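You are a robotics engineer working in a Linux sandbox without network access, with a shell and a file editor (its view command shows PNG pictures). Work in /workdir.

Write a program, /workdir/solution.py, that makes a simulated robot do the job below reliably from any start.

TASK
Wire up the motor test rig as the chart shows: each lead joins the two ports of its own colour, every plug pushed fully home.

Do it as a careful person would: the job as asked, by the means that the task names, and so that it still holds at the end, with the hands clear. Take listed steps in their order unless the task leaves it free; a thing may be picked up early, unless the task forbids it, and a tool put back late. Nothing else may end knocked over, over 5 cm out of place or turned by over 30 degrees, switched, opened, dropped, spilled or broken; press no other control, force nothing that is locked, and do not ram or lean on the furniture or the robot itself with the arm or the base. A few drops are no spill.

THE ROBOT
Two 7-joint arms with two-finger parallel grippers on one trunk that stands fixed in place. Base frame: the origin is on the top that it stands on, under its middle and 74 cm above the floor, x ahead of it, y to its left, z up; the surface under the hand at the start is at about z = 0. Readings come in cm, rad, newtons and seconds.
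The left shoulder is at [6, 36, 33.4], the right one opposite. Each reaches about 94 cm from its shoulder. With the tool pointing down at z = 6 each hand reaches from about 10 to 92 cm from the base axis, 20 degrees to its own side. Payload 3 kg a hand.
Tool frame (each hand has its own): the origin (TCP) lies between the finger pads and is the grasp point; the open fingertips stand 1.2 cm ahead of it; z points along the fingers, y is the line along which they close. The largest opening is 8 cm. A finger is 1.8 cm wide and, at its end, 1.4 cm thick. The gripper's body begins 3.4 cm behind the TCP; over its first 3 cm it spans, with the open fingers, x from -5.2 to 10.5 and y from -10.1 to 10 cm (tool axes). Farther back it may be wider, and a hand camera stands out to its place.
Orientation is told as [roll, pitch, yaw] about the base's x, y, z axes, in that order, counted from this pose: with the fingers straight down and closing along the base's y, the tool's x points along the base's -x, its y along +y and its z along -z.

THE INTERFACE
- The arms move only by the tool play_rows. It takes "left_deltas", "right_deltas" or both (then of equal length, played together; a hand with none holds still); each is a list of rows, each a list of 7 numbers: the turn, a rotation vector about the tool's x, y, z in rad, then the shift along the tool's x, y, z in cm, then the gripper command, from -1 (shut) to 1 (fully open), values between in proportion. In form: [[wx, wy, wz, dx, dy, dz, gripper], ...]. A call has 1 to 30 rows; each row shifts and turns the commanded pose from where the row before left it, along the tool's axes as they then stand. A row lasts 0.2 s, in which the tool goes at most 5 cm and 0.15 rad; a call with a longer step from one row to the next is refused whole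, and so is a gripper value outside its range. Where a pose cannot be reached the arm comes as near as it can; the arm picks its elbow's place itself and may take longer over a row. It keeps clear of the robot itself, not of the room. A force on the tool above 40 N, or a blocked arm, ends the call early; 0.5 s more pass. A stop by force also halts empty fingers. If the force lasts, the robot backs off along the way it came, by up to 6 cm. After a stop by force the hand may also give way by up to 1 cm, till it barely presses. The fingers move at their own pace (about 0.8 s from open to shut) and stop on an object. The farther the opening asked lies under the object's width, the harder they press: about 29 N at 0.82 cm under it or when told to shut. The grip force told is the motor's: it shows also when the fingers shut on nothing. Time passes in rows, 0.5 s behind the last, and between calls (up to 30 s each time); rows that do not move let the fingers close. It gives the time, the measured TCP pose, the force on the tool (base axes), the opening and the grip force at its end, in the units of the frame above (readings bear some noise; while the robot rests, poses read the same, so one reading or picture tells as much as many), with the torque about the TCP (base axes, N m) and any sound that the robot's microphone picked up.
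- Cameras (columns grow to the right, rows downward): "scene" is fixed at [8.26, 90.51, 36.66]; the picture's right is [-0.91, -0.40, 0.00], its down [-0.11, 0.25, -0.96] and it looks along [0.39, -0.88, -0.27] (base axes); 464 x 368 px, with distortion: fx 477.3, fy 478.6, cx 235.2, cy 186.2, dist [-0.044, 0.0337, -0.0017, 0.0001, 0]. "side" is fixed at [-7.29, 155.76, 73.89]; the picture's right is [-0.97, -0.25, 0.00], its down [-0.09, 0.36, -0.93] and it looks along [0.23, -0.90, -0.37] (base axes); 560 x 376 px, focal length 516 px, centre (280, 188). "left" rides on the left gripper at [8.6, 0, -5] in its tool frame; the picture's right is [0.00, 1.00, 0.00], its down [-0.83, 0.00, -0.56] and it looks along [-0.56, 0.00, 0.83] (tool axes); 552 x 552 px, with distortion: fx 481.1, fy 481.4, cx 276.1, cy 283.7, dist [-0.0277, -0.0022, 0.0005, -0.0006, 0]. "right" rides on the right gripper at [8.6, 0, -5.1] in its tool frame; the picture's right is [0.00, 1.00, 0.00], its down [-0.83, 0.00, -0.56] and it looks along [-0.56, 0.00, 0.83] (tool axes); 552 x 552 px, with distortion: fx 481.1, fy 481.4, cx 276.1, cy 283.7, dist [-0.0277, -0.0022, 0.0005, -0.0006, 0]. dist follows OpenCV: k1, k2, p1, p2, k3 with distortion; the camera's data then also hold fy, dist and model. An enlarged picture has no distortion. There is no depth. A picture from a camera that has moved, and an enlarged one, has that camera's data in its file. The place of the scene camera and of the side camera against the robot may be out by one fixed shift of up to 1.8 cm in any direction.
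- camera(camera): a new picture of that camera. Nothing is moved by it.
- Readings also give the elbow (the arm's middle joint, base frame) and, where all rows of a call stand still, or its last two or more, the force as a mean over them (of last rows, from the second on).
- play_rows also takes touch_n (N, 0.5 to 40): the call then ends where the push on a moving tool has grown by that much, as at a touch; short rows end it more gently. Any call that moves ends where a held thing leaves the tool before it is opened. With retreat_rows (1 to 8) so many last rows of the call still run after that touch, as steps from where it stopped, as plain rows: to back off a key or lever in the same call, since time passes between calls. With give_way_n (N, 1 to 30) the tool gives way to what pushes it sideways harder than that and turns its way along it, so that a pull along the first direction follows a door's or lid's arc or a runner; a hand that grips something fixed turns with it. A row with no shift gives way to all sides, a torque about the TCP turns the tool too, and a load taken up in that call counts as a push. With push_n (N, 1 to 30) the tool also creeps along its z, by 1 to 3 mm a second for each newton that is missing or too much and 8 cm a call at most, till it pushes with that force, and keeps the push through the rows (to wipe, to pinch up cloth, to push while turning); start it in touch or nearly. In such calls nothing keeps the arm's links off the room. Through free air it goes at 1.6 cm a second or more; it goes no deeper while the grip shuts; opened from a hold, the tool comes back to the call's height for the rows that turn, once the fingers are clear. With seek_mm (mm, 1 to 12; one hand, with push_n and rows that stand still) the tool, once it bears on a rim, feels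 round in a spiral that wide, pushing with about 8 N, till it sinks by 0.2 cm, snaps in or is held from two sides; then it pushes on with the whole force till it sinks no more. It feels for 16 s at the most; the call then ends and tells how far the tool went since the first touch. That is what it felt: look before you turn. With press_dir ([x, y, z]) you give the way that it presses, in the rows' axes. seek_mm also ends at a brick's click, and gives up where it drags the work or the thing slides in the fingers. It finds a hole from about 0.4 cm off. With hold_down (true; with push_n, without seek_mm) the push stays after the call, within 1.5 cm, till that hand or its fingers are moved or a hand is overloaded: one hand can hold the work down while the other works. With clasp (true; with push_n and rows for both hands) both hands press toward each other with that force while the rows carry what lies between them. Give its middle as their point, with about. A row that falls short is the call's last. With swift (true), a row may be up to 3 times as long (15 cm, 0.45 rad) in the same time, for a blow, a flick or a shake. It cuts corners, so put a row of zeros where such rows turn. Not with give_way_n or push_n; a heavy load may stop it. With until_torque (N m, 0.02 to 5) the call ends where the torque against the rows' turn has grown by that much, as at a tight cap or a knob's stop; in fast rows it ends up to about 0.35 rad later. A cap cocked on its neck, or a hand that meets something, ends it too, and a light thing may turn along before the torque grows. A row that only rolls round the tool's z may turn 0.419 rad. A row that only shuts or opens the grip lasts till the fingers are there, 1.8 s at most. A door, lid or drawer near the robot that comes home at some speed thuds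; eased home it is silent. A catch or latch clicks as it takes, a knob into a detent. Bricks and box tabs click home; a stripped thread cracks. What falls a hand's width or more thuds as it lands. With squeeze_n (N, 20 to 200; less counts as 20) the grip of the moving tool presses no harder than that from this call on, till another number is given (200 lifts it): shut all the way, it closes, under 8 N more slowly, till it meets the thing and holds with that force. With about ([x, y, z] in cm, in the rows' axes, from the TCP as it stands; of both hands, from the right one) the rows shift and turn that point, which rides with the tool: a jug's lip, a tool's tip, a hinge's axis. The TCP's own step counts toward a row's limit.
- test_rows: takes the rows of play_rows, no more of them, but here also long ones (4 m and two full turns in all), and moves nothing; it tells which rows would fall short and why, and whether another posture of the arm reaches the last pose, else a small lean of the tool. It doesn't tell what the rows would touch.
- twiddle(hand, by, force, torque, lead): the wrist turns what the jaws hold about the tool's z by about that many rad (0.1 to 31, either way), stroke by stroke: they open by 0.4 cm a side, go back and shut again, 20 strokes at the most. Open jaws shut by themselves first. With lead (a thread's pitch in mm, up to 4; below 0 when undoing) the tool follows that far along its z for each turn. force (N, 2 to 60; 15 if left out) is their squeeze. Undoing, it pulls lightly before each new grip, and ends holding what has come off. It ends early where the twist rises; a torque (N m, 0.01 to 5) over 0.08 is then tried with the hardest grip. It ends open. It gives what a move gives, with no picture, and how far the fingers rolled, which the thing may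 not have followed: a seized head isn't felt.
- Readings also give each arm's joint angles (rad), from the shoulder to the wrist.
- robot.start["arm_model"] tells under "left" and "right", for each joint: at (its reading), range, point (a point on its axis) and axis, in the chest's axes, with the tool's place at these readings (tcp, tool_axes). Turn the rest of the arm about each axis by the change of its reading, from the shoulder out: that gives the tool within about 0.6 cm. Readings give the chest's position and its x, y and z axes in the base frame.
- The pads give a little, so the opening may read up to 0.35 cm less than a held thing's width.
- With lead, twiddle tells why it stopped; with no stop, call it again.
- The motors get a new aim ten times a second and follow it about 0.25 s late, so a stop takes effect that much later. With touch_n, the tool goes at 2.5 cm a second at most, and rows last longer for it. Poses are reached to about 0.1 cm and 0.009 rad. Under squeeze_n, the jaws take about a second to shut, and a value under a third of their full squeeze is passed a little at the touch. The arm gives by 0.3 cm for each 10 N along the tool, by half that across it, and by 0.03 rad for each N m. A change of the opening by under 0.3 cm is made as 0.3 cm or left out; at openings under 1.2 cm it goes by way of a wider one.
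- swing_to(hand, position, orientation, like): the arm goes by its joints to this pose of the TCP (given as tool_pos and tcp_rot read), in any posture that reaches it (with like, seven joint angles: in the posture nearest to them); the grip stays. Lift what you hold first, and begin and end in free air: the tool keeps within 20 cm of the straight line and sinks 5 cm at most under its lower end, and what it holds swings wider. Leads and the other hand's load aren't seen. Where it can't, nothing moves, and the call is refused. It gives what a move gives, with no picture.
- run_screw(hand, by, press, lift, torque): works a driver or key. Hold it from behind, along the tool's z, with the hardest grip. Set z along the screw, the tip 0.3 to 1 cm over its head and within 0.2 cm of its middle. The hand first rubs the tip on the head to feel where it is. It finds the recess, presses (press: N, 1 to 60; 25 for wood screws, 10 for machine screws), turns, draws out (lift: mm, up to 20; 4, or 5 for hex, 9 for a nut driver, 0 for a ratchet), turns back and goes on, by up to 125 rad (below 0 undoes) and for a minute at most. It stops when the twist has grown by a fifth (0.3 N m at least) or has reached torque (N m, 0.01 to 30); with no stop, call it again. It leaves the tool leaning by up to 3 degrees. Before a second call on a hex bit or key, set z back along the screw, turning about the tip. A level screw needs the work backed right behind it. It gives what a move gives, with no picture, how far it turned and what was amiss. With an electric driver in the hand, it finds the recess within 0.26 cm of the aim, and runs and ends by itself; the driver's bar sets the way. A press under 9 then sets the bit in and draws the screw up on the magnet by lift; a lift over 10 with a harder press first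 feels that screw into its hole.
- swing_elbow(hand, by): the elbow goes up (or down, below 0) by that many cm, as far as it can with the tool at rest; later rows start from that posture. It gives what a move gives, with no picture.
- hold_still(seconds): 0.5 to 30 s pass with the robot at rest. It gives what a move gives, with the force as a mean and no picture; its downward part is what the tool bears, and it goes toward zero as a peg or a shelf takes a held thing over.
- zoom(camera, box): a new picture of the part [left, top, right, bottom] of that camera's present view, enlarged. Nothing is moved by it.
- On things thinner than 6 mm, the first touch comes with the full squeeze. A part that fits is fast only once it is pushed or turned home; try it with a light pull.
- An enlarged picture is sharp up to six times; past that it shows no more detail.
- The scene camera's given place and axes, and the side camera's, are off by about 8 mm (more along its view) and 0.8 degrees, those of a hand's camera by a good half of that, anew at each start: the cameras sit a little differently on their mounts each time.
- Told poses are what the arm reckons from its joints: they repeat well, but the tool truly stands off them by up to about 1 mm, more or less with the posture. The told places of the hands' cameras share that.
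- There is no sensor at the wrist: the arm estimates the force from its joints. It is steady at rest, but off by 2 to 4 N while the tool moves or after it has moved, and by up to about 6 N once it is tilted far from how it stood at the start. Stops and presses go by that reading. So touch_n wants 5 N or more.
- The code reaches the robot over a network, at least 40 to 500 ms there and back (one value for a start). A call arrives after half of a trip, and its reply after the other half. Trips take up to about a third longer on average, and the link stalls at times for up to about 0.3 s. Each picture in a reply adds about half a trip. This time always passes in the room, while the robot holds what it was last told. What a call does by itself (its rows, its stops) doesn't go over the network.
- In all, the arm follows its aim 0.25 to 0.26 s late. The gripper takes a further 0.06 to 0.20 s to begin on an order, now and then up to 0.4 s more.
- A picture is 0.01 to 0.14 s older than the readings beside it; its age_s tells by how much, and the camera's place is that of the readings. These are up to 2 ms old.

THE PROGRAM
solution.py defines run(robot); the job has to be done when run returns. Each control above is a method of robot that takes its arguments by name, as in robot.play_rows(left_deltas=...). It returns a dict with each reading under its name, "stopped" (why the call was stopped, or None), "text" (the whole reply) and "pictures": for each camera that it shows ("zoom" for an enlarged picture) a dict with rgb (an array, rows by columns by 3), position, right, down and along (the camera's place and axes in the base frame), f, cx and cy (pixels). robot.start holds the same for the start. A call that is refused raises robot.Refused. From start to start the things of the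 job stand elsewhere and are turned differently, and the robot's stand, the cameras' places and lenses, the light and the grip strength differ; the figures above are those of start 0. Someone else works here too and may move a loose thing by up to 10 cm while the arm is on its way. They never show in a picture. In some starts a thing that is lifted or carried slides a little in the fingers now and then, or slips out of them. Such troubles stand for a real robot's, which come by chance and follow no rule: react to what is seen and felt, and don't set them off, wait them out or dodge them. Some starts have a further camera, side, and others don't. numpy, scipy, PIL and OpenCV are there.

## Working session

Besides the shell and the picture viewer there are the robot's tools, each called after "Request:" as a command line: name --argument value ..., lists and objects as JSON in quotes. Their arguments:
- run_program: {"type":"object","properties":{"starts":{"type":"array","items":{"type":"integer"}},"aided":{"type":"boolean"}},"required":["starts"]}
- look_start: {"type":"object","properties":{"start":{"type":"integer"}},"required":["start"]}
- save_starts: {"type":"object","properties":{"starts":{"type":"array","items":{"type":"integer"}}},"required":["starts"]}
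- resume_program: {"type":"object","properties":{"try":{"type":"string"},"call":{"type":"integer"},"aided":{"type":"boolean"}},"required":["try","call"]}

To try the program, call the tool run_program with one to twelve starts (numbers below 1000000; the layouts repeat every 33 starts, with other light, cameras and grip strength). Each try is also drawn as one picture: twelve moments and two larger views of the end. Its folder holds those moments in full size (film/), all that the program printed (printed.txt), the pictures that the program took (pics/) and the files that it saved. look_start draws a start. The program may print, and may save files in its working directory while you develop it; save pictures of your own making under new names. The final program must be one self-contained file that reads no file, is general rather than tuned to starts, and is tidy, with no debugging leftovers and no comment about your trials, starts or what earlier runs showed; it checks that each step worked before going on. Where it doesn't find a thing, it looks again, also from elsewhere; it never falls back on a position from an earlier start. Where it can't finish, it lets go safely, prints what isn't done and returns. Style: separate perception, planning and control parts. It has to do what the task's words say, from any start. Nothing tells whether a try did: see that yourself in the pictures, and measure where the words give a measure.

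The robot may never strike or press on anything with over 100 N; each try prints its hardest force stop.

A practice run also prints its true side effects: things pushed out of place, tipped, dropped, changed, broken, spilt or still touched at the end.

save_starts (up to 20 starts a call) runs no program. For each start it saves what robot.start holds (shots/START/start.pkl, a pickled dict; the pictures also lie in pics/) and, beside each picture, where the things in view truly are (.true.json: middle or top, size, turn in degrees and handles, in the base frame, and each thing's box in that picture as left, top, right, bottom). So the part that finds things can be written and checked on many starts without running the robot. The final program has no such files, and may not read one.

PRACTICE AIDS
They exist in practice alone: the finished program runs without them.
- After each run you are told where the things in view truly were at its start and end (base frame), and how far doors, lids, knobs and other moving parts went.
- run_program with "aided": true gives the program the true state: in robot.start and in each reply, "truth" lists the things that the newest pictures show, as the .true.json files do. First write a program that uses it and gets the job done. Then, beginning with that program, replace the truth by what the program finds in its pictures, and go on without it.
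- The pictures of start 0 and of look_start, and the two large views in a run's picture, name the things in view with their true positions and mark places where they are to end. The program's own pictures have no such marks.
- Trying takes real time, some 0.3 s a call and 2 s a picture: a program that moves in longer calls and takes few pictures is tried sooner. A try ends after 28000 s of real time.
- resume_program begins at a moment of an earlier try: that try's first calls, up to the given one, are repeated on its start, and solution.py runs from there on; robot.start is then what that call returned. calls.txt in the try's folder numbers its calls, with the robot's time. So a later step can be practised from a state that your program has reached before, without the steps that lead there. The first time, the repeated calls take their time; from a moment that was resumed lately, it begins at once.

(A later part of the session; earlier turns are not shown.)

```bash
cd /workdir && cat src/c_vision.py src/d2_colours.py src/d3_plugs.py
```

```text
# =============================================================================
# Perception
# =============================================================================

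class View:
    """A picture with its camera. mount corrects the told place of a hand's camera, and
    balls (centres, radii) are parts of the robot that may be in the way."""

    def __init__(self, picture, mount=np.eye(4), balls=((), ()), palette=None):
        axes = np.column_stack([picture["right"], picture["down"], picture["along"]])
        self.told = make_pose(picture["position"], Rotation.from_matrix(axes).as_matrix())
        self.pose = self.told @ mount
        self.image = np.ascontiguousarray(picture["rgb"], np.float32)
        self.focal = np.array([picture["f"], picture.get("fy", picture["f"])])
        self.centre = np.array([picture["cx"], picture["cy"]])
        self.dist = picture.get("dist", (0, 0, 0, 0, 0))
        self.depth = self.ball_depths(self.local(np.reshape(balls[0], (-1, 3))), np.array(balls[1]))
        self.depth[:2] = self.depth[-2:] = self.depth[:, :2] = self.depth[:, -2:] = 0
        self.shares = palette.shares(self.image) if palette else {}

    @property
    def place(self):
        return self.pose[:3, 3]

    def local(self, points):
        return (np.asarray(points, float) - self.place) @ self.pose[:3, :3]

    def ball_depths(self, centres, radii):
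        """For each pixel, the depth of the nearest ball that covers it."""
        size = self.image.shape[1::-1]
        pixels = np.stack(np.meshgrid(*(np.arange(1.5, n, 4) for n in size)), -1)
        rays = unit(np.dstack([(pixels - self.centre) / self.focal, np.ones(pixels.shape[:2])]))
        along = rays @ centres.T
        covered = (along > 0) & (along ** 2 > (centres ** 2).sum(1) - radii ** 2)
        depths = np.min(np.where(covered, centres[:, 2], 1e3), -1, initial=1e3)
        return cv2.resize(np.float32(depths), size, interpolation=cv2.INTER_NEAREST)

    def scale(self, point):
        """Pixels to the cm at the point."""
        return self.focal[0] / max(self.local(point)[2], 1)

    def project(self, points):
        local = self.local(points)
        depth = np.maximum(local[..., 2], 1e-3)
        x, y = local[..., 0] / depth, local[..., 1] / depth
        k1, k2, p1, p2, k3 = self.dist
        r2 = np.minimum(x * x + y * y, 1.5)
        radial = 1 + r2 * (k1 + r2 * (k2 + r2 * k3))
        bent = np.stack([x * radial + 2 * p1 * x * y + p2 * (r2 + 2 * x * x),
                         y * radial + 2 * p2 * x * y + p1 * (r2 + 2 * y * y)], -1)
        return np.clip(bent * self.focal + self.centre, -1e4, 1e4)

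    def shows(self, points):
        """Whether the points lie in the picture, and not behind the robot."""
        depth = self.local(points)[..., 2]
        return (depth > 1) & (depth < self.sample(points, self.depth))

    def sample(self, points, image=None):
        """The picture's (or another image's) values where the points appear."""
        return lookup(self.image if image is None else image, self.project(points))


def lookup(image, pixels):
    places = np.asarray(pixels, np.float32).reshape(-1, 2)
    padded = np.resize(places, (len(places) // 512 + 1, 512, 2))
    values = cv2.remap(image, padded, None, cv2.INTER_LINEAR, borderMode=cv2.BORDER_REPLICATE)
    return values.reshape(-1, *image.shape[2:])[:len(places)].reshape(np.shape(pixels)[:-1] + image.shape[2:])


def ring(radius, count=40):
    return radius * np.array([flat(angle) for angle in np.arange(count) * 2 * np.pi / count])


def grid(low, high, step, height):
    """Points on a level plane; x grows with the rows and y with the columns."""
    x, y = np.meshgrid(*map(np.arange, low[:2], high[:2], np.broadcast_to(step, 2)), indexing="ij")
    return np.stack([x, y, np.full_like(x, height, float)], -1)
def chroma(rgb):
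    """log(R/G) and log(B/G), which shade and brightness leave nearly alone."""
    logs = np.log(rgb + 8)
    return logs[..., ::2] - logs[..., 1:2]


def lightness(rgb):
    return np.log(rgb + 8).mean(-1)


def soft_step(x):
    return 0.5 + 0.5 * np.tanh(x)


class Palette:
    """How one camera shows colours, gauged on the rig's grey plate and on the table around it."""

    HUES = {"red": (0.89, -0.11), "orange": (0.53, -0.71), "yellow": (0.09, -0.94), "blue": (-0.32, 0.68)}

    def __init__(self, view, rig):
        plate = view.sample(apply(rig, grid((-10, -10), (-6, 0), 0.5, RIG_PLATE[1][2]).reshape(-1, 3)))
        around = apply(rig, grid((-24, -20), (5, 26), 0.7, 0).reshape(-1, 3))
        table = view.sample(around[view.shows(around) & (box_distance(apply(inverse(rig), around), *RIG_PLATE) > 1)])
        self.grey = np.median(chroma(plate), 0)
        self.tints = {"grey": np.zeros(2), "table": np.median(chroma(table), 0) - self.grey, **self.HUES}
        self.level = np.median(lightness(table))

    def port_colour(self, view, place):
        face = np.median(view.sample(place + ring(0.62)), 0)
        name = min(["grey", *self.HUES], key=lambda name: length(chroma(face) - self.grey - self.tints[name]))
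        if name == "grey":
            return "white" if lightness(face) > self.level else "black"
        return name

    def shares(self, image):
        """For each colour, how far each pixel has it (0 to 1)."""
        image = cv2.GaussianBlur(image, (0, 0), 0.7)
        tint = chroma(image) - self.grey.astype(np.float32)
        clipped = soft_step((image - 245) / 5)
        fits = {}
        for name, centre in self.tints.items():
            strength = np.clip(tint @ unit(centre) / length(centre), 0.7, 1.5) if name in self.HUES else np.float32(1)
            misses = tint - strength[..., None] * np.float32(centre)
            misses[..., 0] *= 1 - clipped[..., 0] * (misses[..., 0] < 0)
            misses[..., 1] *= 1 - 0.4 * clipped[..., 1] * (misses[..., 1] > 0)
            fits[name] = 1 / (0.006 + (misses ** 2).sum(-1, dtype=np.float32)) ** 2
        total = sum(fits.values())
        shares = {name: fit / total for name, fit in fits.items()}
        light = lightness(image) - self.level
        nearby = [cv2.GaussianBlur(cv2.resize(a, (24, 24), interpolation=cv2.INTER_AREA), (0, 0), 1.5)
                  for a in (light * shares["table"], shares["table"] + 0.03)]
        light -= cv2.resize(nearby[0] / nearby[1], light.shape[::-1])
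        shares["white"] = shares["grey"] * soft_step((light + 0.05) / 0.25)
        dark = shares["table"] * soft_step((-0.55 - light) / 0.15)
        shares["black"] = shares["grey"] * soft_step((-0.3 - light) / 0.25) + dark
        shares["table"] -= dark
        shares["brass"] = shares["yellow"] + shares["orange"]
        return {name: np.float32(share) for name, share in shares.items()}


class Floor:
    """A map of the colours on the table, as they were last seen."""

    STEP = 0.2

    def __init__(self):
        self.points = grid((-6, -54), (70, 50), self.STEP, 0.2)
        self.seen = np.zeros(self.points.shape[:2], np.float32)
        self.shares = {name: 0 * self.seen for name in ("table", *COLOURS)}

    def take_in(self, view, room):
        shown = view.shows(self.points)
        points = self.points[shown]
        self.seen[shown] = 1
        beyond_rig = room.rig_distance(points) > 0.6
        for name, share in self.shares.items():
            share[shown] = view.sample(points, view.shares[name]) * (beyond_rig | (name not in ("black", "white")))

    def forget(self, colour):
        self.shares[colour][:] = 0

    def cover(self):
        """Maps of what the leads cover, and of what their plugs do."""
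        leads = sum(self.shares[colour] for colour in COLOURS)
        return leads, cv2.morphologyEx(leads, cv2.MORPH_OPEN, np.ones((3, 3)))

    def crowding(self, colour):
        """A map of how near the other leads lie (0 to 1); what was never seen counts half."""
        leads = np.float32(sum(self.shares[name] for name in COLOURS if name != colour) > 0.55)
        leads = cv2.morphologyEx(leads, cv2.MORPH_OPEN, np.ones((2, 1))) + cv2.morphologyEx(
            leads, cv2.MORPH_OPEN, np.ones((1, 2)))
        gaps = self.STEP * cv2.distanceTransform(np.uint8(leads == 0), cv2.DIST_L2, 3)
        return np.maximum(np.clip((3.5 - gaps) / 2, 0, 1), 0.5 - 0.5 * self.seen)

    def strands(self, colour):
        """Places where a lead runs straight for a while, and the angle at which it runs."""
        share, yaws = self.shares[colour], np.arange(0, 180, 10) * DEG
        places = self.points[(share > 0.6) & (cv2.blur(share, (2, 2)) > 0.5)]
        strip = grid((-1.2, -0.9), (1.21, 0.91), 0.3, 0)
        profiles = np.array([self.sample(places[:, None, None] + apply(turn("z", yaw), strip), share).mean(1)
                             for yaw in yaws]).reshape(len(yaws), len(places), strip.shape[1])
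        scores = profiles @ np.array([-1, -0.2, 0.1, 1, 0.1, -0.2, -1])
        strands = []
        for i in np.argsort(-scores.max(0)):
            if scores[:, i].max() > 0.6 and all(length(places[i] - place) > 1.2 for place, _ in strands):
                strands.append((places[i], yaws[scores[:, i].argmax()]))
        return strands

    def sample(self, points, image):
        return lookup(image, (points - self.points[0, 0])[..., 1::-1] / self.STEP)

    def curl(self, shape, plug):
        """The level direction, square to a lying plug, in which the rest of its lead lies."""
        ahead = unit(plug[:3, 2] * (1, 1, 0))
        aside = np.cross(UP, ahead)
        spots = grid((-13, 1.2), (0, 6), 0.2, 0).reshape(-1, 3)
        sides = [self.sample(plug[:3, 3] + spots[:, :1] * ahead + side * spots[:, 1:2] * aside,
                             self.shares[shape.colour]).mean() for side in (1, -1)]
        return aside if sides[0] > sides[1] else -aside
def lying_poses(middles, yaws, shape, slopes=0.0):
    """Plug poses with the body's middle at these places; the pin points along the yaw."""
    yaws, slopes = np.broadcast_arrays(yaws, slopes)
    poses = np.tile(np.eye(4), (len(yaws), 1, 1))
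    poses[:, :3, :3] = Rotation.from_euler("yz", np.column_stack([-90 * DEG - slopes, yaws + np.pi])).as_matrix()
    poses[:, :3, 3] = middles + shape.middle * poses[:, :3, 2]
    return poses


def plug_scores(view, shape, poses):
    """How much the picture looks like a plug at each pose (1 at best), and how much of it is in view."""
    tips, axes = poses[:, None, :3, 3], poses[:, None, :3, 2]
    across = unit(np.cross(axes, tips - view.place))

    def share(colour, stations, widths, peak=False):
        aside = np.array([side * w for w in widths for side in (-1, 1)])[:, None]
        points = (tips - np.reshape(stations, (-1, 1)) * axes)[:, :, None] + aside * across[:, None]
        seen = view.shows(points)
        values = view.sample(points, view.shares[colour]) * seen
        if peak:
            return values.max(2).mean(1)
        return values.sum((1, 2)) / (seen.sum((1, 2)) + 0.5)

    colour, r = shape.colour, shape.radius
    stations = np.linspace(shape.pin + 0.2, shape.shoulder - 0.15, 5)
    body = share(colour, stations, (0.12, r - 0.17))
    pin = share(shape.pin_colour, np.linspace(0.15, shape.pin - 0.3, 3), (0.1,), peak=True)
    cable = share(colour, shape.end + np.array([0.1, 0.8, 1.2]), (0.08, 0.3), peak=True)
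    flanks = share(colour, stations, (r + 0.22, r + 0.45))
    ends = share(colour, (shape.pin - 0.7, shape.pin - 0.4, shape.neck + 0.15, shape.end), (r,))
    ahead = share(colour, (-0.4, -0.8), (0.08, 0.3), peak=True)
    score = body * (0.62 + 0.2 * pin + 0.18 * cable) - 0.7 * flanks - 0.35 * ends - 0.12 * ahead
    return score, view.shows(tips - stations[:, None] * axes).mean(1)


def polish(score, start, spread, random, rounds=5, count=120):
    """Climb from start to the values that score best, by ever narrower random trials."""
    best = np.array(start, float)
    for narrowing in 0.55 ** np.arange(rounds):
        trials = best + np.vstack([0 * best, random.normal(0, narrowing, (count, len(best))) * spread])
        scores = score(trials)
        best = trials[scores.argmax()]
    return best, scores.max()


def find_plugs(view, shape, room, least=0.5):
    """(score, pose) of the plugs of one colour that lie in view, the best first."""
    points = grid(view.place - 32, view.place + 32, 0.2, 0)
    points[..., 2] = room.floor_height(points) + shape.radius
    share = view.sample(points, view.shares[shape.colour]) * view.shows(points)
    blobs = cv2.GaussianBlur(share, (0, 0), 1.5) - cv2.GaussianBlur(share, (0, 0), 6)
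    ridge = (blobs > 0.25) & (blobs > cv2.dilate(blobs, np.ones((3, 3))) - 0.04)
    middles = points[ridge][np.argsort(-blobs[ridge])]
    middles = middles[room.in_sight(middles, view.place)][:1000]
    yaws = np.arange(0, 360, 15) * DEG
    scores = np.array([plug_scores(view, shape, lying_poses(middles, np.full(len(middles), yaw), shape))[0]
                       for yaw in yaws]).reshape(len(yaws), -1) if len(middles) else np.zeros((1, 1))
    random, found = np.random.default_rng(0), []
    while scores.max() > 0.6 * least and len(found) < 6:
        yaw, index = np.unravel_index(scores.argmax(), scores.shape)
        middle = middles[index]
        scores[:, length(middles - middle) < 1.0] = 0

        def poses(x):
            return lying_poses(middle + x[:, :3], x[:, 3], shape)

        x, score = max((polish(lambda x: np.prod(plug_scores(view, shape, poses(x)), 0),
                               (0, 0, 0, yaws[yaw] + half), (0.2, 0.2, 0, 0.1), random) for half in (0, np.pi)),
                       key=lambda result: result[1])
        found.append((score, poses(x[None])[0]))
    return distinct([(score, pose) for score, pose in found if score > least], shape)


def distinct(found, shape):
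    """The best of each cluster of (score, pose), the best first."""
    kept = []
    for score, pose in sorted(found, key=lambda plug: -plug[0]):
        if all(length(shape.centre(pose) - shape.centre(near)) > 1.1 for _, near in kept):
            kept.append((score, pose))
    return kept


def outline(view, pose, rings, spacing=0.08):
    """Points (in the plug's frame) on the outline of a round part, with the outline's outward normals."""
    points = np.concatenate([ring(radius, 32) - behind * UP for behind, radius in rings])
    pixels = view.project(apply(pose, points))
    hull = cv2.convexHull(np.float32(pixels), returnPoints=False)[:, 0]
    hull = np.r_[hull, hull[0]]
    sides = np.diff(pixels[hull], axis=0)
    way = np.r_[0, np.cumsum(length(sides))]
    marks = np.arange(0, way[-1], spacing * view.scale(pose[:3, 3]))
    normals = unit(sides[np.searchsorted(way, marks, "right") - 1, ::-1] * (1, -1))
    return np.column_stack([np.interp(marks, way, points[hull, i]) for i in range(3)]), normals


def edge_strengths(view, pixels, width):
    """How clearly the colour changes at each of the pixels, which run in rows (0 to 1)."""
    profiles = np.pad(np.log(lookup(view.image, pixels) + 8), ((0, 0), (width, width), (0, 0)), "edge")
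    sums = np.cumsum(profiles, 1)
    return np.tanh(length(2 * sums[:, width:-width] - sums[:, :-2 * width] - sums[:, 2 * width:]) / (0.55 * width))


def edge_terms(view, shape, pose, reach):
    """For points on the plug's outline: how a small move of the plug shifts them outward, their normals,
    and how far out the picture has the edge (cm; NaN where it has none)."""
    face = (shape.pin, shape.radius)
    parts = [([face, (shape.shoulder, shape.radius), (shape.neck, 0.25)], shape.neck - 0.05)]
    if not shape.keyed:
        parts.append(([(0.05, 0.13), (0.2, 0.2), (shape.pin, 0.2)], shape.pin - 0.35))
    if unit(view.place - pose[:3, 3]) @ pose[:3, 2] > 0.25:
        parts.append(([face], shape.neck))
    scale, offsets, rows = view.scale(shape.centre(pose)), np.linspace(-1, 1, 41) * (reach + 0.06), []
    spacing = offsets[1] - offsets[0]
    for rings, limit in parts:
        points, normals = outline(view, pose, rings)
        used = view.shows(apply(pose, points)) & (-points[:, 2] < limit)
        points, normals = points[used], normals[used]
        pixels = view.project(apply(pose, points))
        steps = edge_strengths(view, pixels[:, None] + normals[:, None] * offsets[:, None] * scale,
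                               max(int(0.11 / spacing), 3))
        at = np.clip((steps - 0.2 * np.abs(offsets) / reach).argmax(1), 1, len(offsets) - 2)
        before, peak, after = (np.take_along_axis(steps, at[:, None] + d, 1)[:, 0] for d in (-1, 0, 1))
        fraction = np.clip((before - after) / np.minimum(2 * (before + after - 2 * peak), -1e-6), -0.5, 0.5)
        found = np.where(peak > 0.35, offsets[at] + (fraction + 0.5) * spacing, np.nan)
        moves = [view.project(apply(pose @ shape.nudge(0.01 * axis), points)) - pixels for axis in np.eye(5)]
        rows.append(((np.array(moves) * normals).sum(-1).T / (0.01 * scale), normals, found))
    return [np.concatenate(column) for column in zip(*rows)]


def fit_plug(views, doubts, shape, guess, spread, first=np.zeros(5)):
    """Lay the plug's outline on the pictures. doubts tells by how much each view may be shifted (cm), and
    spread by how much the guess may be off (as in PlugShape.nudge). Gives the pose and, for each view,
    the share of the outline that fits."""
    values = np.r_[first, np.zeros(3 * len(views))]
    spread = np.r_[spread, np.ravel([(doubt, doubt, 0.03) for doubt in doubts])]
    for reach in (0.45, 0.35, 0.22, 0.15, 0.12):
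        terms, misses = [], []
        for i, view in enumerate(views):
            slide = values[5 + 3 * i:7 + 3 * i] @ view.pose[:3, :2].T
            moves, normals, found = edge_terms(view, shape, shifted(guess @ shape.nudge(values[:5]), slide), reach)
            terms.append(np.pad(moves, ((0, 0), (0, 3 * len(views)))))
            terms[-1][:, 5 + 3 * i:8 + 3 * i] = np.column_stack([normals, np.ones(len(normals))])
            misses.append(found - values[7 + 3 * i])
        valid = np.isfinite(np.concatenate(misses))
        all_terms, all_misses = np.concatenate(terms)[valid], np.concatenate(misses)[valid]
        change = np.zeros(len(values))
        for noise in reach * np.array([1, 0.5, 0.3, 0.2, 0.15]):
            weights = 1 / (0.05 ** 2 * (1 + ((all_misses - all_terms @ change) / noise) ** 2))
            change = np.linalg.solve(all_terms.T * weights @ all_terms + np.diag(spread ** -2.0),
                                     all_terms.T * weights @ all_misses - values / spread ** 2)
        values += change
    fits = [np.sum(np.abs(miss - term @ change) < 0.045) / (len(miss) + 10) for term, miss in zip(terms, misses)]
    return guess @ shape.nudge(values[:5]), fits


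def track_plug(view, doubt, shape, tool, hold, spread):
    """Like fit_plug in one view, for a held plug, which may have slid; spread has its y along the tool's."""
    square = turn("z", np.arctan2(-hold[1, 0], hold[1, 1]))
    guess = tool @ hold @ square

    def score(trials):
        poses = np.array([guess @ shape.nudge(values) for values in trials])
        return plug_scores(view, shape, poses)[0] - 0.01 * ((trials / spread) ** 2).sum(1)

    rough, _ = polish(score, np.zeros(5), np.array(spread), np.random.default_rng(0), count=250)
    near, far = (fit_plug([view], [doubt], shape, guess, spread, first) for first in (np.zeros(5), rough))
    pose, (fit,) = far if far[1][0] > near[1][0] + 0.1 else near
    return pose @ inverse(square), fit


def locate_resting_plug(views, shape, guess, room):
    """A plug's pose from a view from above and others from the side, and the share of its outline
    that fits. Unless they show otherwise, it lies flat."""
    middle, yaw = shape.centre(guess), np.arctan2(guess[1, 2], guess[0, 2])
    ray, doubts = views[0].place - middle, [1e-3] + [0.05] * (len(views) - 1)
    rises, slopes = grid((-0.6, -48 * DEG), (3.5, 49 * DEG), (0.15, 6 * DEG), 0).reshape(-1, 3).T[:2]
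    options = []
    for pointing in (yaw, yaw + np.pi):
        poses = lying_poses(middle + rises[:, None] * ray / ray[2], pointing, shape, slopes)
        scores = sum(plug_scores(view, shape, poses)[0] for view in views) - 0.05 * (np.abs(rises) + np.abs(slopes))
        free, fits = fit_plug(views, doubts, shape, poses[scores.argmax()], (0.3, 0.3, 0.4, 0.15, 0.15))
        centre = shape.centre(free)
        rest = room.floor_height(centre) + shape.radius
        level = lying_poses((*centre[:2], rest), [np.arctan2(free[1, 2], free[0, 2])], shape)[0]
        level, level_fits = fit_plug(views, doubts, shape, level, (0.04, 0.4, 0.4, 0.1, 0.02))
        raised = (abs(free[2, 2]) > 0.08 or centre[2] > rest + 0.2) and sum(fits) > sum(level_fits) + 0.08
        pose, fits = (free, fits) if raised else (level, level_fits)
        likeness = sum(plug_scores(view, shape, pose[None])[0][0] for view in views)
        options.append((sum(fits) + likeness, pose, np.mean(fits)))
    return max(options, key=lambda option: option[0])[1:]


def blade_matches(sightings, shape, rolls, play):
    """How well a flat blade's outline meets the edges of something dark, at each roll about the plug's
    axis, and with which shift along the camera's right and down (cm, at most play).

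    sightings are (view, plug's pose), in all of which the plug stands alike to the camera."""
    view, plug = sightings[0]
    fineness, half, slopes = 60, 70 + int(60 * play), 0
    middle = apply(plug, (0, 0, -shape.pin / 2))
    zoom = fineness / view.scale(middle)
    canvas = (np.dstack(np.meshgrid(*[np.arange(-half, half + 1)] * 2))) / zoom
    for picture, pose in sightings:
        grey = cv2.GaussianBlur(picture.image.max(-1), (0, 0), 1.3 / zoom)
        grey = lookup(grey, picture.project(apply(pose, (0, 0, -shape.pin / 2))) + canvas)
        slope = np.dstack(np.gradient(grey)[::-1]) / cv2.GaussianBlur(grey + 12, (0, 0), 4)[..., None]
        slopes = slopes + np.float32(slope / (length(slope) + 0.15)[..., None]) / len(sightings)

    def hull(points):
        return cv2.convexHull(np.int32(16 * (zoom * (view.project(points) - view.project(middle)) + 70)))

    def filled(points):
        return np.float32(cv2.fillConvexPoly(np.zeros((141, 141), np.uint8), hull(points), 255, cv2.LINE_AA, 4)) / 255

    body = np.concatenate([ring(shape.radius + 0.1) - behind * UP for behind in (shape.pin - 0.1, shape.shoulder)])
    beyond = 1 - filled(apply(plug, body))
    corners = np.array(list(itertools.product((-1, 1), (-1, 1), (-2, 0)))) * (BLADE_WIDTH, BLADE_THICKNESS, shape.pin)
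    scores, shifts = [], []
    for roll in rolls:
        blade = filled(apply(plug @ turn("z", roll), corners / 2))
        edges = np.float32(-np.dstack(np.gradient(blade)[::-1]) * beyond[..., None])
        match = cv2.matchTemplate(slopes, edges, cv2.TM_CCORR) / (length(edges).sum() + 25)
        scores.append(match.max())
        shifts.append((np.array(np.unravel_index(match.argmax(), match.shape)[::-1]) - half + 70) / fineness)
    return np.array(scores), np.array(shifts)


def resting_roll(views, shape, plug):
    """By how much a lying plug has to be turned about its axis to have its blade as the views show it."""
    rolls = np.arange(-90, 90, 4) * DEG
    if not shape.keyed:
        return 0.0
    return rolls[sum(blade_matches([(view, plug)], shape, rolls, 0.2)[0] for view in views).argmax()]


def locate_blade(sightings, shape):
    """The first sighting's plug, turned and shifted to where the pictures have its blade, and how well it fits."""
    rolls = np.arange(-90, 90, 1.5) * DEG
    scores, shifts = blade_matches(sightings, shape, rolls, 0.6)
    (view, plug), best = sightings[0], scores.argmax()
    return shifted(plug @ turn("z", rolls[best]), view.pose[:3, :2] @ shifts[best]), scores[best]
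```

```bash
cd /workdir && cat dev/x_dev.py dev/x_t1.py dev/x_t2.py dev/x_film.py dev/x_e5.py dev/l.sh dev/b.sh dev/p.py dev/f.py dev/n.py; cat src/d1_rig.py
```

```text
import pickle,time,traceback,functools
np.set_printoptions(precision=2,suppress=True,linewidth=200)
class Dev:
    F=None; n=0; robot=None; fits=[]; job=None; truth=None; depth=0; quiet=False; states=[]
def note(*a): print(*a,file=Dev.F); Dev.F.flush()
class Spy:
    def __init__(s,r): s.r=r; s.start=r.start; s.Refused=r.Refused
    def __getattr__(s,name):
        def f(**k):
            Dev.n+=1
            try: r=getattr(s.r,name)(**k)
            except s.Refused as e: note(f'   #{Dev.n} {name} REFUSED',str(e)[:300]); raise
            if 'truth' in r and r['truth']: Dev.truth=r['truth']
            if 'stopped' in r and 'left_tool_pos' in r:
                h=k.get('hand') or ('left' if 'left_deltas' in k else 'right')
                extra=[l for l in r['text'].splitlines() if l.startswith('heard') or 'short' in l or 'slid' in l]
                o={a:b for a,b in k.items() if a not in('hand','left_deltas','right_deltas','position','orientation','like','press_dir')}
                if not Dev.quiet or r['stopped']: note(f'   #{Dev.n} t{r["t"]:.0f} {name[:4]} {h[0]}',np.array(r[h+'_tool_pos']),np.round(np.array(r[h+'_tcp_rot'])/DEG).astype(int),'w',r[h+'_grip_width'],'F',np.array(r[h+'_ft_force']).round(0),o or '',(r['stopped'] or '').split('; the commanded')[0].split('hand): ')[-1],' '.join(extra)[:300])
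            else: note(f'   #{Dev.n} {name}',k)
            return r
        return f
def brief(a):
    if isinstance(a,PlugShape): return a.colour
    if isinstance(a,Errand): return f'{a.shape.colour}>{a.port}'
    if isinstance(a,Load): return f'curl{a.curl}'
    if isinstance(a,(str,int,np.integer)): return str(a)
    return '.'
def trace(cls,name):
    f=getattr(cls,name)
    @functools.wraps(f)
    def g(self,*a,**k):
        note(f'> {name}',*map(brief,a),'cpu',round(time.process_time()))
        return f(self,*a,**k)
    setattr(cls,name,g)
def pack(v):
    ok,b=cv2.imencode('.jpg',v.image.astype(np.uint8)[:,:,::-1],[cv2.IMWRITE_JPEG_QUALITY,97,cv2.IMWRITE_JPEG_SAMPLING_FACTOR,cv2.IMWRITE_JPEG_SAMPLING_FACTOR_444])
    return dict(jpg=b,pose=v.pose,focal=v.focal,centre=v.centre,dist=v.dist,**v.dev)
_vi=View.__init__
def _vinit(s,picture,mount=np.eye(4),balls=((),()),palette=None,*a,**k):
    _vi(s,picture,mount,balls,palette,*a,**k); s.dev=dict(balls=balls,palette=palette and dict(vars(palette)),n=Dev.n,truth=Dev.truth,tools=Dev.job and {h:(Dev.job.hands.pose(h),Dev.job.hands.width(h)) for h in HANDS})
View.__init__=_vinit
def logged(kind,views,shape,guess,pose,fit,**more):
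    d=inverse(guess)@pose; c=apply(pose,(0,0,-shape.end/2))
    T=[t for t in (Dev.truth or []) if t['name']==shape.colour+' plug']
    t=min(T,key=lambda t:length(c-t['centre'])) if T else None
    note('   fit',len(Dev.fits),kind,shape.colour,c,'slope',round(np.arcsin(pose[2,2])/DEG),'moved',shape.centre(d)+shape.middle*UP,d[:2,2],'roll',round(np.arctan2(d[1,0],d[0,0])/DEG),'fit',np.round(fit,2),*(('| err',c-t['centre'],t['tilt']) if t and length(c-t['centre'])<4 else ()))
    Dev.fits.append(dict(kind=kind,views=[pack(v) for v in views],colour=shape.colour,guess=guess,pose=pose,fits=fit,n=Dev.n,**more))
def caller(): return traceback.extract_stack()[-3].name
_fit,_track,_rest,_blade=fit_plug,track_plug,locate_resting_plug,locate_blade
def fit_plug(views,doubts,shape,guess,spread,*a):
    r=_fit(views,doubts,shape,guess,spread,*a)
    if caller()=='pick_up': logged('near',views,shape,guess,*r)
    return r
def track_plug(view,doubt,shape,tool,hold,spread):
    r=_track(view,doubt,shape,tool,hold,spread); logged('over' if caller()=='hand_over' else 'hold',[view],shape,tool@hold,*r,tool=tool); return r
def locate_resting_plug(views,shape,guess,room):
    r=_rest(views,shape,guess,room); logged('rest',views,shape,guess,*r); return r
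def locate_blade(S,shape):
    r=_blade(S,shape); logged('blade',[v for v,_ in S],shape,S[0][1],*r,plugs=[p for _,p in S]); return r
_tap=Job.tap
def _ltap(s,hand,plug):
    Dev.quiet=True
    try: r=_tap(s,hand,plug)
    finally: Dev.quiet=False
    m=min((shifted(seated_pose(s.room.rig,p,PlugShape('white')),.92*UP) for p in (8,9)),key=lambda m:length((m-r)[:3,3])); d=inverse(m)@r; e=inverse(m)@plug
    note(f'   #{Dev.n} tap want',e[:2,3],'got',d[:3,3],'tw',round((np.arctan2(d[1,0],d[0,0])/DEG+90)%180-90),'F',np.round(s.hands.reading[hand+'_ft_force']),'snap'*s.hands.heard('snap')); return r
Job.tap=_ltap
_up=Planner.useful_picks
def _lup(s,errand,plug,curl):
    r=_up(s,errand,plug,curl)
    if not r:
        note('   no useful pick; picks:',len(s.picks(errand.shape,plug)),'state',len(Dev.states))
        Dev.states.append(dict(colour=errand.shape.colour,port=errand.port,anchor_port=errand.anchor_port,plug=plug,curl=curl,room=pickle.dumps(vars(s.room)),seen=s.floor.seen.astype(np.float16),shares={k:v.astype(np.float16) for k,v in s.floor.shares.items()},mishaps=s.mishaps))
    return r
Planner.useful_picks=_lup
for _n in [n for n in vars(Job) if n not in('__init__','go','go_to_any','rest','look_at','wired','errand','grasp','hover','take_up','let_go','tap','look_from_side','go_over_port','ROUNDS','ATTEMPTS') and not n.startswith('__') and callable(getattr(Job,n)) and not isinstance(vars(Job)[n],staticmethod)]: trace(Job,_n)
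def dev_run(robot,body):
    Dev.F=open('log.txt','w')
    try:
        Dev.job=Job(Spy(robot)); body(Dev.job)
    except Exception as e:
        traceback.print_exc(file=Dev.F); print('EXC',str(e)[:100])
    pickle.dump((Dev.job.rigs,[pack(v) for v in getattr(Dev.job,'port_views',[])],dict(Dev.job.room.seated)),open('ports.pkl','wb'))
    pickle.dump(Dev.states,open('states.pkl','wb'))
    pickle.dump(Dev.fits,open('fits.pkl','wb')); Dev.F.close()

_print=print; Dev.msgs=[]
def print(*a,**k):
    if 'file' in k: return _print(*a,**k)
    m=' '.join(map(str,a)); note('TROUBLE',m); Dev.msgs.append(f'#{Dev.n} '+m.replace(' lead:',':').replace('the ','').split('; commanded')[0][:70])
def run(robot):
    def body(job):
        job.ROUNDS=1; job.ATTEMPTS=4; job.wire_up()
    dev_run(robot,body)
    _print(len(Dev.job.room.seated),'cpu',round(time.process_time()),' / '.join(Dev.msgs)[:900])
def run(robot):
    def body(job):
        job.ATTEMPTS=3; job.study_rig(); job.survey(); job.wire('white')
    dev_run(robot,body)
    _print(len(Dev.job.room.seated),'cpu',round(time.process_time()),' / '.join(Dev.msgs)[:600])
class Film:
    def __init__(s,robot,H,h,at):
        s.r,s.H,s.h,s.ims=robot,H,h,[]
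        v=View(robot.camera(camera='scene')['pictures']['scene']); s.c=v.project(np.array(at,float))
    def shot(s,tag,own=True):
        c=s.c; b=[int(c[0]-25),int(c[1]-28),int(c[0]+25),int(c[1]+22)]
        L=[s.r.zoom(camera='scene',box=b)['pictures']['zoom']['rgb']]
        if own: L.append(s.r.zoom(camera=s.h,box=[176,290,376,490])['pictures']['zoom']['rgb'])
        im=np.vstack([cv2.resize(i,(340,340),interpolation=cv2.INTER_AREA) for i in L]); cv2.putText(im,str(tag),(4,20),0,.7,(255,255,0),2); s.ims.append(im)
    def save(s,cols=4):
        L=s.ims+[0*s.ims[0]]*(-len(s.ims)%cols)
        cv2.imwrite('exp.png',np.vstack([np.hstack(L[i:i+cols]) for i in range(0,len(L),cols)])[:,:,::-1])
def run(robot):
    H=Hands(robot); h='left'; H.opening[h]=0
    def say(tag):
        r=H.reading; print(tag,np.round(H.pose(h)[:3,3],2),np.round(np.array(r[h+'_tcp_rot'])/DEG,1),np.round(r[h+'_ft_force']),np.round(r[h+'_moment'],2),H.heard('snap'),r['stopped'] or '')
    d=(-H.pose(h)[2,:3]).tolist()
    H.stand(h,10,push_n=20,press_dir=d); say('20')
    for ax,a in (('y',3),('y',-6),('y',3),('x',3),('x',-6),('x',3),('z',4),('z',-8),('z',4),('y',7),('y',-14),('y',7)):
        w=np.zeros(3); w['xyz'.index(ax)]=a*DEG/5
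        H.call('play_rows',left_deltas=[[*w,0,0,0,-1]]*5+[[0,0,0,0,0,0,-1]]*2,push_n=20,about=[0,0,3.0]); say(ax+str(a))
        if H.heard('snap'): break
#!/bin/bash
# l.sh start [from-pattern] [n]
d=$(ls -dt /workdir/runs/*_start$1/ | head -1); echo $d; sed -n "/${2:-> connect}/,\$p" $d/log.txt | grep -v -e '^  File' -e '^    [ ~^a-zA-Z]' | cut -c1-${4:-200} | head -${3:-80}
#!/bin/bash
cd /workdir; python3 dev/build.py dev/x_dev.py dev/${1:-x_t1}.py; python3 -c "import ast;ast.parse(open('solution.py').read())"
exec(open('/workdir/dev/env.py').read())
ims=[]
idx=[int(i) for i in sys.argv[1].split(',')]
for x in sys.argv[2:]:
    rigs,V,seated=pickle.load(open(rundir(x)+'/ports.pkl','rb'))
    for i in idx:
        v=unpack(V[i-9]); im=np.clip(v.image*1.2,0,255); cv2.putText(im,f'{x}:{i}',(5,25),0,.8,(255,255,255),2); ims.append(im)
save(ims,min(len(ims),4),scale=.62)
exec(open('/workdir/dev/env.py').read())
# usage: f.py start[:i,j,..] ...   [-s shows shares]
ims=[]; A=[a for a in sys.argv[1:] if a[0]!='-']
for a in A:
    x,_,idx=a.partition(':'); F=fits_of(x)
    for i in ([int(j) for j in idx.split(',')] if idx else range(len(F))):
        f=F[i]; sh=PlugShape(f['colour'])
        for d in f['views'][:None if '-a' in sys.argv else 1]:
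            v=unpack(d); im=np.clip(v.image*1.2,0,255); im[v.depth<v.local(f['pose'][:3,3])[2]]*=0.8
            draw_plug(im,v,sh,f['guess'],1,(0,255,0)); draw_plug(im,v,sh,f['pose']); cv2.putText(im,f'{x}:{i}',(5,25),0,.8,(255,255,255),2); ims.append(im)
            if '-s' in sys.argv: ims.append(np.dstack([v.shares[sh.colour],v.shares[sh.pin_colour],v.shares['table']*.4])*255)
save(ims,min(len(ims),4),scale=.62 if len(ims)>2 else 1)
exec(open('/workdir/dev/env.py').read())
# n.py PATTERN starts: the last plain picture before each log line that matches
import re,os
ims=[]
for x in sys.argv[2:]:
    d=rundir(x); P=sorted(glob.glob(d+'/pics/*.png')); n=0; last=None; k=len([p for p in P if os.path.basename(p).startswith('000_')])-1
    for l in open(d+'/log.txt'):
        m=re.match(r'\s+#(\d+) (camera|zoom)',l)
        if m:
            k+=1
            if m[2]=='camera': last=(k,m[1])
        if re.search(sys.argv[1],l) and last:
            im=cv2.imread(P[last[0]])[:,:,::-1].copy(); cv2.putText(im,f'{x} #{last[1]} '+l.split()[1],(5,25),0,.8,(255,255,255),2); ims.append(im); last=None
save(ims[:12],4,scale=.62)
def find_rig(view):
    """The rig's rough pose from the pattern of its ports, or None."""
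    step, height = 0.1, PORT_PLACES[4, 2]
    points = grid(view.place - 30, view.place + 30, step, height)
    brightness = np.log(view.sample(points).max(-1) + 15)
    rims = np.zeros(brightness.shape, np.float32)
    for inner, outer in zip(ring((DISC_RADIUS - 0.13) / step, 16), ring((DISC_RADIUS + 0.2) / step, 16)):
        rims += np.clip(moved(brightness, inner) - moved(brightness, outer), -0.2, 0.35) / (16 * 0.35)
    rims = cv2.dilate(rims * view.shows(points), np.ones((7, 7)))[::2, ::2]
    score, pose = best_placing(rims, points[::2, ::2], PORT_PLACES, np.ones(len(PORTS)), np.arange(-180, 180, 2))
    return pose if score > 0.45 else None


def find_chart(floor):
    """The pose of the chart's foot, where the bare table ends in a straight edge, or None."""
    half = CHART_WIDTH / 2
    edge, beyond = np.linspace(1 - half, half - 1, 20), [s * (half + d) for s in (-1, 1) for d in (1, 2, 3, 4)]
    spots = [(-0.5, y, 0) for y in edge] + [(0.5, y, 0) for y in edge] + [(0.7, y, 0) for y in beyond]
    weights = np.r_[np.ones(20), -np.ones(20), np.ones(8)]
    bare = cv2.blur((2 * floor.shares["table"] - 1) * floor.seen, (2, 2))[::2, ::2]
    score, pose = best_placing(bare, floor.points[::2, ::2], spots, weights, np.arange(-30, 31))
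    return pose if score > 0.55 else None


def best_placing(image, points, spots, weights, degrees):
    """The score and the pose on the table at which the spots meet the image's highest weighted mean."""
    step, best = points[1, 0, 0] - points[0, 0, 0], (-np.inf, None)
    for pose in (turn("z", yaw * DEG) for yaw in degrees):
        score = sum(w * moved(image, spot / step) for w, spot in zip(weights, apply(pose, spots))) / len(weights)
        score = cv2.blur(score, (2, 2))
        if score.max() > best[0]:
            best = (score.max(), shifted(pose, points.reshape(-1, 3)[score.argmax()] * (1, 1, 0)))
    return best


def moved(image, by):
    """The image in which each pixel holds the value found `by` (rows, columns) away."""
    return cv2.warpAffine(image, np.float32([[1, 0, -by[1]], [0, 1, -by[0]]]), image.shape[::-1])


def locate_discs(view, places, reach):
    """The middles of the ports' discs, which lie off their places by about one common shift
    within reach; NaN where a disc is not seen."""
    brightness = cv2.GaussianBlur(view.image.max(-1), (0, 0), 0.7)

    def snap(middles, reach, step):
        shifts = grid((-reach, -reach), (reach, reach), step, 0).reshape(-1, 1, 1, 3)
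        inner, outer = (view.sample(shifts + middles[:, None] + ring(DISC_RADIUS + d, 12), brightness)
                        for d in (-0.12, 0.15))
        return middles + shifts[np.clip(np.log((inner + 15) / (outer + 15)), -0.2, 0.3).sum((1, 2)).argmax(), 0]

    rays, radii = ring(1.0), DISC_RADIUS + np.linspace(-0.16, 0.16, 33)
    terms = np.column_stack([rays[:, :2], np.ones(len(rays))])
    discs = []
    for place in snap(places, reach, 0.13):
        place = snap(place[None], 0.42, 0.07)[0]
        for _ in range(2):
            drop = -np.gradient(view.sample(place + rays[:, None] * radii[:, None], brightness), axis=1)
            drop = np.maximum(drop - 0.5 * drop.max(1, keepdims=True), 0) + 1e-9
            fit, misses = robust_fit(terms, drop @ radii / drop.sum(1), 0.015)
            place = place + (*fit[:2], 0)
        good = np.mean(np.abs(misses) < 0.035) > 0.7 and view.shows(place + 1.2 * rays).all()
        discs.append(place if good else np.full(3, np.nan))
    return np.array(discs)


def robust_fit(terms, values, scale):
    """Linear least squares that heeds outliers little: the factors and what is left over."""
    weights = np.ones(len(values))
    for widening in (8, 4, 2, 1, 1, 1):
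        factors = np.linalg.lstsq(terms * weights[:, None], values * weights, rcond=None)[0]
        misses = values - terms @ factors
        weights = (1 + (misses / (scale * widening)) ** 2) ** -0.5
    return factors, misses


def small_pose(values):
    return make_pose(values[:3], Rotation.from_rotvec(values[3:]).as_matrix())


def calibrate(views, rig):
    """The camera's mount and the rig's pose that fit the ports in all views of one hand."""
    spread = np.array([0.5, 0.5, 0.5, 0.012, 0.012, 0.012, 2, 2, 0.05, 1e-3, 1e-3, 0.05])
    values = np.zeros(12)

    def places(x):
        for view in views:
            view.pose = view.told @ small_pose(x[:6])
        return apply(rig @ small_pose(x[6:]), PORT_PLACES)

    def misfit(x):
        ports = places(x)
        errors = [view.project(ports[seen]) - pixels for view, (seen, pixels) in zip(views, sightings)]
        return np.r_[np.concatenate(errors).ravel() / 3, x / spread]

    for reach in (2.6, 0.26):
        ports, sightings = places(values), []
        for view in views:
            discs = locate_discs(view, ports, reach)
            seen = np.isfinite(discs[:, 0])
            seen &= seen.sum() >= 5
            sightings.append((seen, view.project(discs[seen])))
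        if sum(seen.any() for seen, _ in sightings) < 3:
            raise Trouble("too few ports were seen")
        fit = least_squares(misfit, values, x_scale=spread, loss="soft_l1", f_scale=0.7)
        values = fit.x
    places(values)
    return small_pose(values[:6]), rig @ small_pose(values[6:])
```

```bash
cd /workdir && ls -dt runs/*/ | head -8; cat runs/045*/printed.txt | head -40; grep -h "commanded" runs/*/printed.txt runs/*/log.txt 2>/dev/null | cut -c1-400 | sort | uniq | head -5; head -c 1500 runs/045*/calls.txt
```

```text
runs/045_start2/
runs/044_start2/
runs/043_start4/
runs/043_start7/
runs/043_start0/
runs/043_start2/
runs/043_start3/
runs/043_start1/
20 [27.64  3.81  4.93] [   0.2   -5.7 -114.1] [-2.  2. 20.] [ 0.11 -0.01 -0.04] False 
y3 [27.58  3.67  4.87] [-1.000e-01 -2.900e+00 -1.138e+02] [-2.  4. 18.] [0.08 0.03 0.  ] False 
y-6 [27.66  3.81  4.79] [   0.    -8.7 -114. ] [-5.  0. 20.] [0.14 0.15 0.04] False 
y3 [27.61  3.71  4.8 ] [-1.000e-01 -5.700e+00 -1.138e+02] [-6.  2. 19.] [ 0.19  0.09 -0.08] False 
x3 [27.73  3.68  4.75] [  -3.    -5.7 -113.9] [-6.  3. 19.] [ 0.28 -0.07 -0.05] False 
x-6 [27.49  3.76  4.75] [   2.9   -5.8 -114. ] [-6. -0. 24.] [ 0.26  0.2  -0.06] False 
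x3 [27.6   3.69  4.71] [ 1.000e-01 -5.700e+00 -1.138e+02] [-5. -1. 19.] [ 0.18  0.12 -0.05] False 
z4 [27.58  3.66  4.68] [   0.6   -5.7 -117.5] [-6. -1. 22.] [0.27 0.13 0.16] False 
z-8 [27.57  3.7   4.62] [  -0.2   -5.7 -110.2] [-6. -1. 20.] [ 0.25 -0.07 -0.18] False 
z4 [27.57  3.67  4.58] [   0.2   -5.9 -113.9] [-4. -0. 22.] [0.26 0.27 0.  ] False 
y7 [27.42  3.36  4.32] [   0.2    1.4 -113.8] [-3.  3. 20.] [0.1  0.07 0.08] True 
   #112 t179 play l [34.9   0.44  5.15] [  0  -4 -90] w 1.09 F [-1.  1.  3.] {'push_n': 22, 'seek_mm': 4} stopped in row 2 (left hand): it sank and bears again, or is held from two sides; the commanded pose is now the measured one the left tool went since the first touch: [-0.11, 0.03, -1.31] heard: snap
   #116 t182 play r [34.9   0.3   5.66] [ 0 -3 90] w 1.06 F [ 1. -2.  3.] {'push_n': 22, 'seek_mm': 4} stopped in row 2 (right hand): it sank and bears again, or is held from two sides; the commanded pose is now the measured one the right tool went since the first touch: [0.04, -0.03, -0.65]
   #121 t218 play r [29.31 13.06  4.94] [  0   0 -30] w 1.06 F [-1.  0.  2.] {'push_n': 30, 'seek_mm': 4} stopped in row 2 (right hand): it sank and bears again, or is held from two sides; the commanded pose is now the measured one the right tool went since the first touch: [0.0, -0.1, -1.68] heard: snap
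   #122 t200 play r [29.12 13.2   4.98] [  0  -3 -30] w 1.06 F [1. 1. 1.] {'push_n': 30, 'seek_mm': 4} stopped in row 2 (right hand): it sank and bears again, or is held from two sides; the commanded pose is now the measured one the right tool went since the first touch: [-0.01, -0.13, -1.61] heard: snap
   #124 t211 play l [29.2  13.04  5.08] [ -1  -4 150] w 1.06 F [-0. -0.  1.] {'push_n': 30, 'seek_mm': 4} stopped in row 2 (left hand): it sank and bears again, or is held from two sides; the commanded pose is now the measured one the left tool went since the first touch: [0.0, 0.03, -1.14] heard: snap
1 1.4 s play_rows
2 2.3 s play_rows
3 4.7 s swing_to
4 7.1 s swing_to
5 9.1 s swing_to
6 9.2 s camera
7 11.9 s swing_to
8 12.0 s camera
9 14.2 s swing_to
10 14.4 s camera
11 16.6 s swing_to
12 16.8 s camera
13 19.0 s swing_to
14 19.2 s camera
15 21.1 s swing_to
16 21.3 s camera
17 22.9 s swing_to
18 23.1 s camera
19 26.3 s swing_to
20 28.7 s swing_to
21 31.1 s swing_to
22 31.3 s camera
23 33.5 s swing_to
24 33.7 s camera
25 35.9 s swing_to
26 36.0 s camera
27 38.3 s swing_to
28 38.5 s camera
29 40.5 s swing_to
30 40.8 s camera
31 42.4 s swing_to
32 42.6 s camera
33 46.0 s swing_to
34 48.6 s swing_to
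35 50.5 s swing_to
36 50.7 s camera
37 53.2 s swing_to
38 53.4 s camera
39 56.2 s swing_to
40 58.1 s swing_to
41 60.6 s swing_to
42 62.5 s swing_to
43 62.7 s camera
44 65.1 s swing_to
45 65.3 s camera
46 68.2 s swing_to
47 70.0 s swing_to
48 80.1 s swing_to
49 81.9 s swing_to
50 82.3 s camera
51 83.0 s zoom
52 83.5 s zoom
53 86.1 s swing_to
54 88.5 s swing_to
55 90.9 s swing_to
56 91.1 s zoom
57 95.6 s swing_to
58 96.9 s swing_to
59 98.2 s play_rows
60 100.9 s swing_to
61 103.0 s swing_to
62 103.2 s zoom
63 105.0 s play_rows
64 106.2 s play_rows
65 107.5 s play_rows
66 111.7 s play_rows
67 114.2 s swing_to
68 116.2 s swing_to
69 117.5 s play_rows
70 119.8 s swing_to
71 120.0 s zoom
72 121.7 s play_rows
73 123.2 s play_rows
74 124.5 s play_rows
75 125.7 s play_rows
76 126.9 s play_rows
77 129.5 s swing_to
78 129.7 s zoom
79 132.5 s swing_to
80 133.6 s swing_to
81 135.5 s swing_to
8
```

```bash
cd /workdir && dev/l.sh 0 '> plug_in' 60 170 2>&1 | head -80
```

```text
/workdir/runs/043_start0/
> plug_in left white>9 cpu 18
> lay_down left white>9 . cpu 18
   #82 t127 swin l [25.1  18.05 25.82] [13 45 51] w 1.1 F [2. 3. 0.]   
   #83 t128 swin l [22.13 12.04 25.95] [16 35 52] w 1.1 F [2. 2. 1.]   
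   #84 t131 swin l [ 11.07 -10.32  22.55] [ 1 17 42] w 1.1 F [2. 1. 2.]   
   #85 t136 play l [27.29  3.27  9.51] [ 0 -3 42] w 1.1 F [ 0. -1.  2.]   
> push_blade_home left white>9 . cpu 18
> line_up_blade left white>9 . cpu 18
   #86 t137 play l [27.2   3.24 12.96] [ 0 -3 42] w 1.1 F [ 2.  0. -0.]   
   #87 zoom {'camera': 'left', 'box': [214, 293, 382, 461]}
   #88 t138 play l [27.1   3.15 10.43] [ 0 -3 42] w 1.1 F [1. 1. 2.]   
   #89 zoom {'camera': 'left', 'box': [214, 293, 382, 461]}
   #90 t139 play l [27.21  3.29  7.92] [ 0 -3 42] w 1.1 F [1. 0. 1.]   
   #91 zoom {'camera': 'left', 'box': [214, 293, 382, 461]}
   fit 5 blade white [27.21  3.29  6.7 ] slope -90 moved [0.04 0.05 0.05] [-0. -0.] roll 0 fit 0.41
   #92 t141 play l [27.18  3.31  9.39] [ 0 -3 42] w 1.1 F [ 3. -0.  0.]   
   #93 t142 swin l [27.04  3.06  9.62] [ 0 -3 42] w 1.1 F [2. 1. 0.]   
   #94 t142 play l [27.19  3.31  7.9 ] [ 0 -3 42] w 1.1 F [0. 0. 3.]   
   #95 zoom {'camera': 'left', 'box': [204, 217, 384, 397]}
> tap_for_slot left . cpu 20
   #97 tap want [ 0.04 -0.57] got [ 0.03 -0.57 -0.21] tw 0 F [ 1. -0.  2.] 
   #99 tap want [0.04 0.03] got [0.05 0.08 0.07] tw 0 F [ 1. -1.  3.] 
   #101 tap want [ 0.04 -0.05] got [ 0.03 -0.04  0.11] tw 0 F [ 1. -0.  3.] 
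   #103 tap want [-0.08  0.03] got [-0.13  0.01  0.21] tw 0 F [1. 0. 3.] 
   #105 tap want [0.16 0.03] got [0.17 0.04 0.13] tw 0 F [ 0. -0.  1.] 
   #107 tap want [-0.04  0.11] got [0.03 0.09 0.05] tw 0 F [1. 0. 2.] 
   #109 tap want [0.12 0.15] got [0.06 0.24 0.25] tw 0 F [0. 2. 7.] 
   #110 t159 play l [27.27  3.21  4.91] [ 0 -3 42] w 1.1 F [-2.  4. 16.] {'push_n': 30}  
   #111 t161 play l [27.22  3.18  7.93] [ 0 -3 42] w 1.1 F [ 1. -0.  1.]   
> measure_hold left cpu 20
   #112 zoom {'camera': 'left', 'box': [184, 320, 416, 552]}
   fit 6 hold white [27.4   3.33  6.75] slope -86 moved [ 0.01 -0.01 -0.25] [0.04 0.05] roll 0 fit 0.68
   fit 7 blade white [27.43  3.4   6.8 ] slope -86 moved [-0.07 -0.02 -0.06] [0. 0.] roll 3 fit 0.47
> line_up_blade left white>9 . cpu 20
   #113 t162 play l [26.93  3.1  12.89] [ 0 -7 45] w 1.1 F [-0. -1.  0.]   
   #114 zoom {'camera': 'left', 'box': [214, 298, 382, 465]}
   #115 t164 play l [26.98  2.97 10.42] [ 0 -7 45] w 1.1 F [-0.  1.  2.]   
   #116 zoom {'camera': 'left', 'box': [214, 298, 382, 465]}
   #117 t165 play l [26.95  3.    7.81] [ 0 -7 45] w 1.1 F [ 1. -0.  2.]   
   #118 zoom {'camera': 'left', 'box': [214, 298, 382, 465]}
   fit 8 blade white [27.2   3.29  6.71] slope -90 moved [-0.02  0.02 -0.  ] [-0. -0.] roll 2 fit 0.32
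   #119 t166 play l [26.99  3.04  9.31] [ 0 -7 45] w 1.1 F [1. 0. 0.]   
   #120 t169 swin l [27.56  3.44  9.74] [  5  -1 -13] w 1.08 F [0. 1. 1.]   
   #121 t171 swin l [27.87  3.69  9.74] [ -2   2 -72] w 1.08 F [1. 0. 1.]   
   #122 t173 swin l [27.89  3.91  9.55] [  -2   -5 -120] w 1.08 F [-0. -0.  1.]   
   #123 t175 swin l [27.87  3.99  9.42] [   0   -7 -133] w 1.08 F [ 0. -0.  1.]   
   #124 t175 play l [27.45  3.6   7.93] [   0   -7 -134] w 1.08 F [1. 0. 2.]   
   #125 zoom {'camera': 'left', 'box': [206, 218, 385, 397]}
> tap_for_slot left . cpu 21
   #127 tap want [-0.09  0.61] got [-0.12  0.61 -0.15] tw 0 F [0. 0. 2.] 
   #129 tap want [-0.09  0.01] got [-0.08  0.04  0.01] tw 0 F [0. 1. 3.] 
   #131 tap want [-0.09 -0.07] got [-0.1  -0.09  0.15] tw 0 F [1. 0. 2.] 
   #133 tap want [-0.21  0.01] got [-0.26 -0.04 -0.01] tw 0 F [1. 1. 4.] 
   #135 tap want [0.03 0.01] got [0.07 0.03 0.14] tw 0 F [1. 1. 8.] 
   #137 tap want [-0.13  0.13] got [-0.13  0.12  0.12] tw 0 F [ 0. -1.  3.] 
   #139 tap want [-0.01  0.13] got [-0.04  0.2   0.16] tw 0 F [-1. -0.  5.] 
   #141 tap want [ 0.03 -0.07] got [ 0.03 -0.11  0.15] tw 0 F [-1.  2.  9.] 
   #143 tap want [-0.21  0.05] got [-0.2   0.01  0.34] tw 0 F [-0.  0.  5.] 
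   #144 t196 play l [27.77  3.63  4.84] [   0   -6 -133] w 1.13 F [-0.  8. 25.] {'push_n': 30}  
   #145 t198 play l [27.63  3.53  7.72] [   0   -7 -134] w 1.1 F [ 0. -1. -1.]   
```

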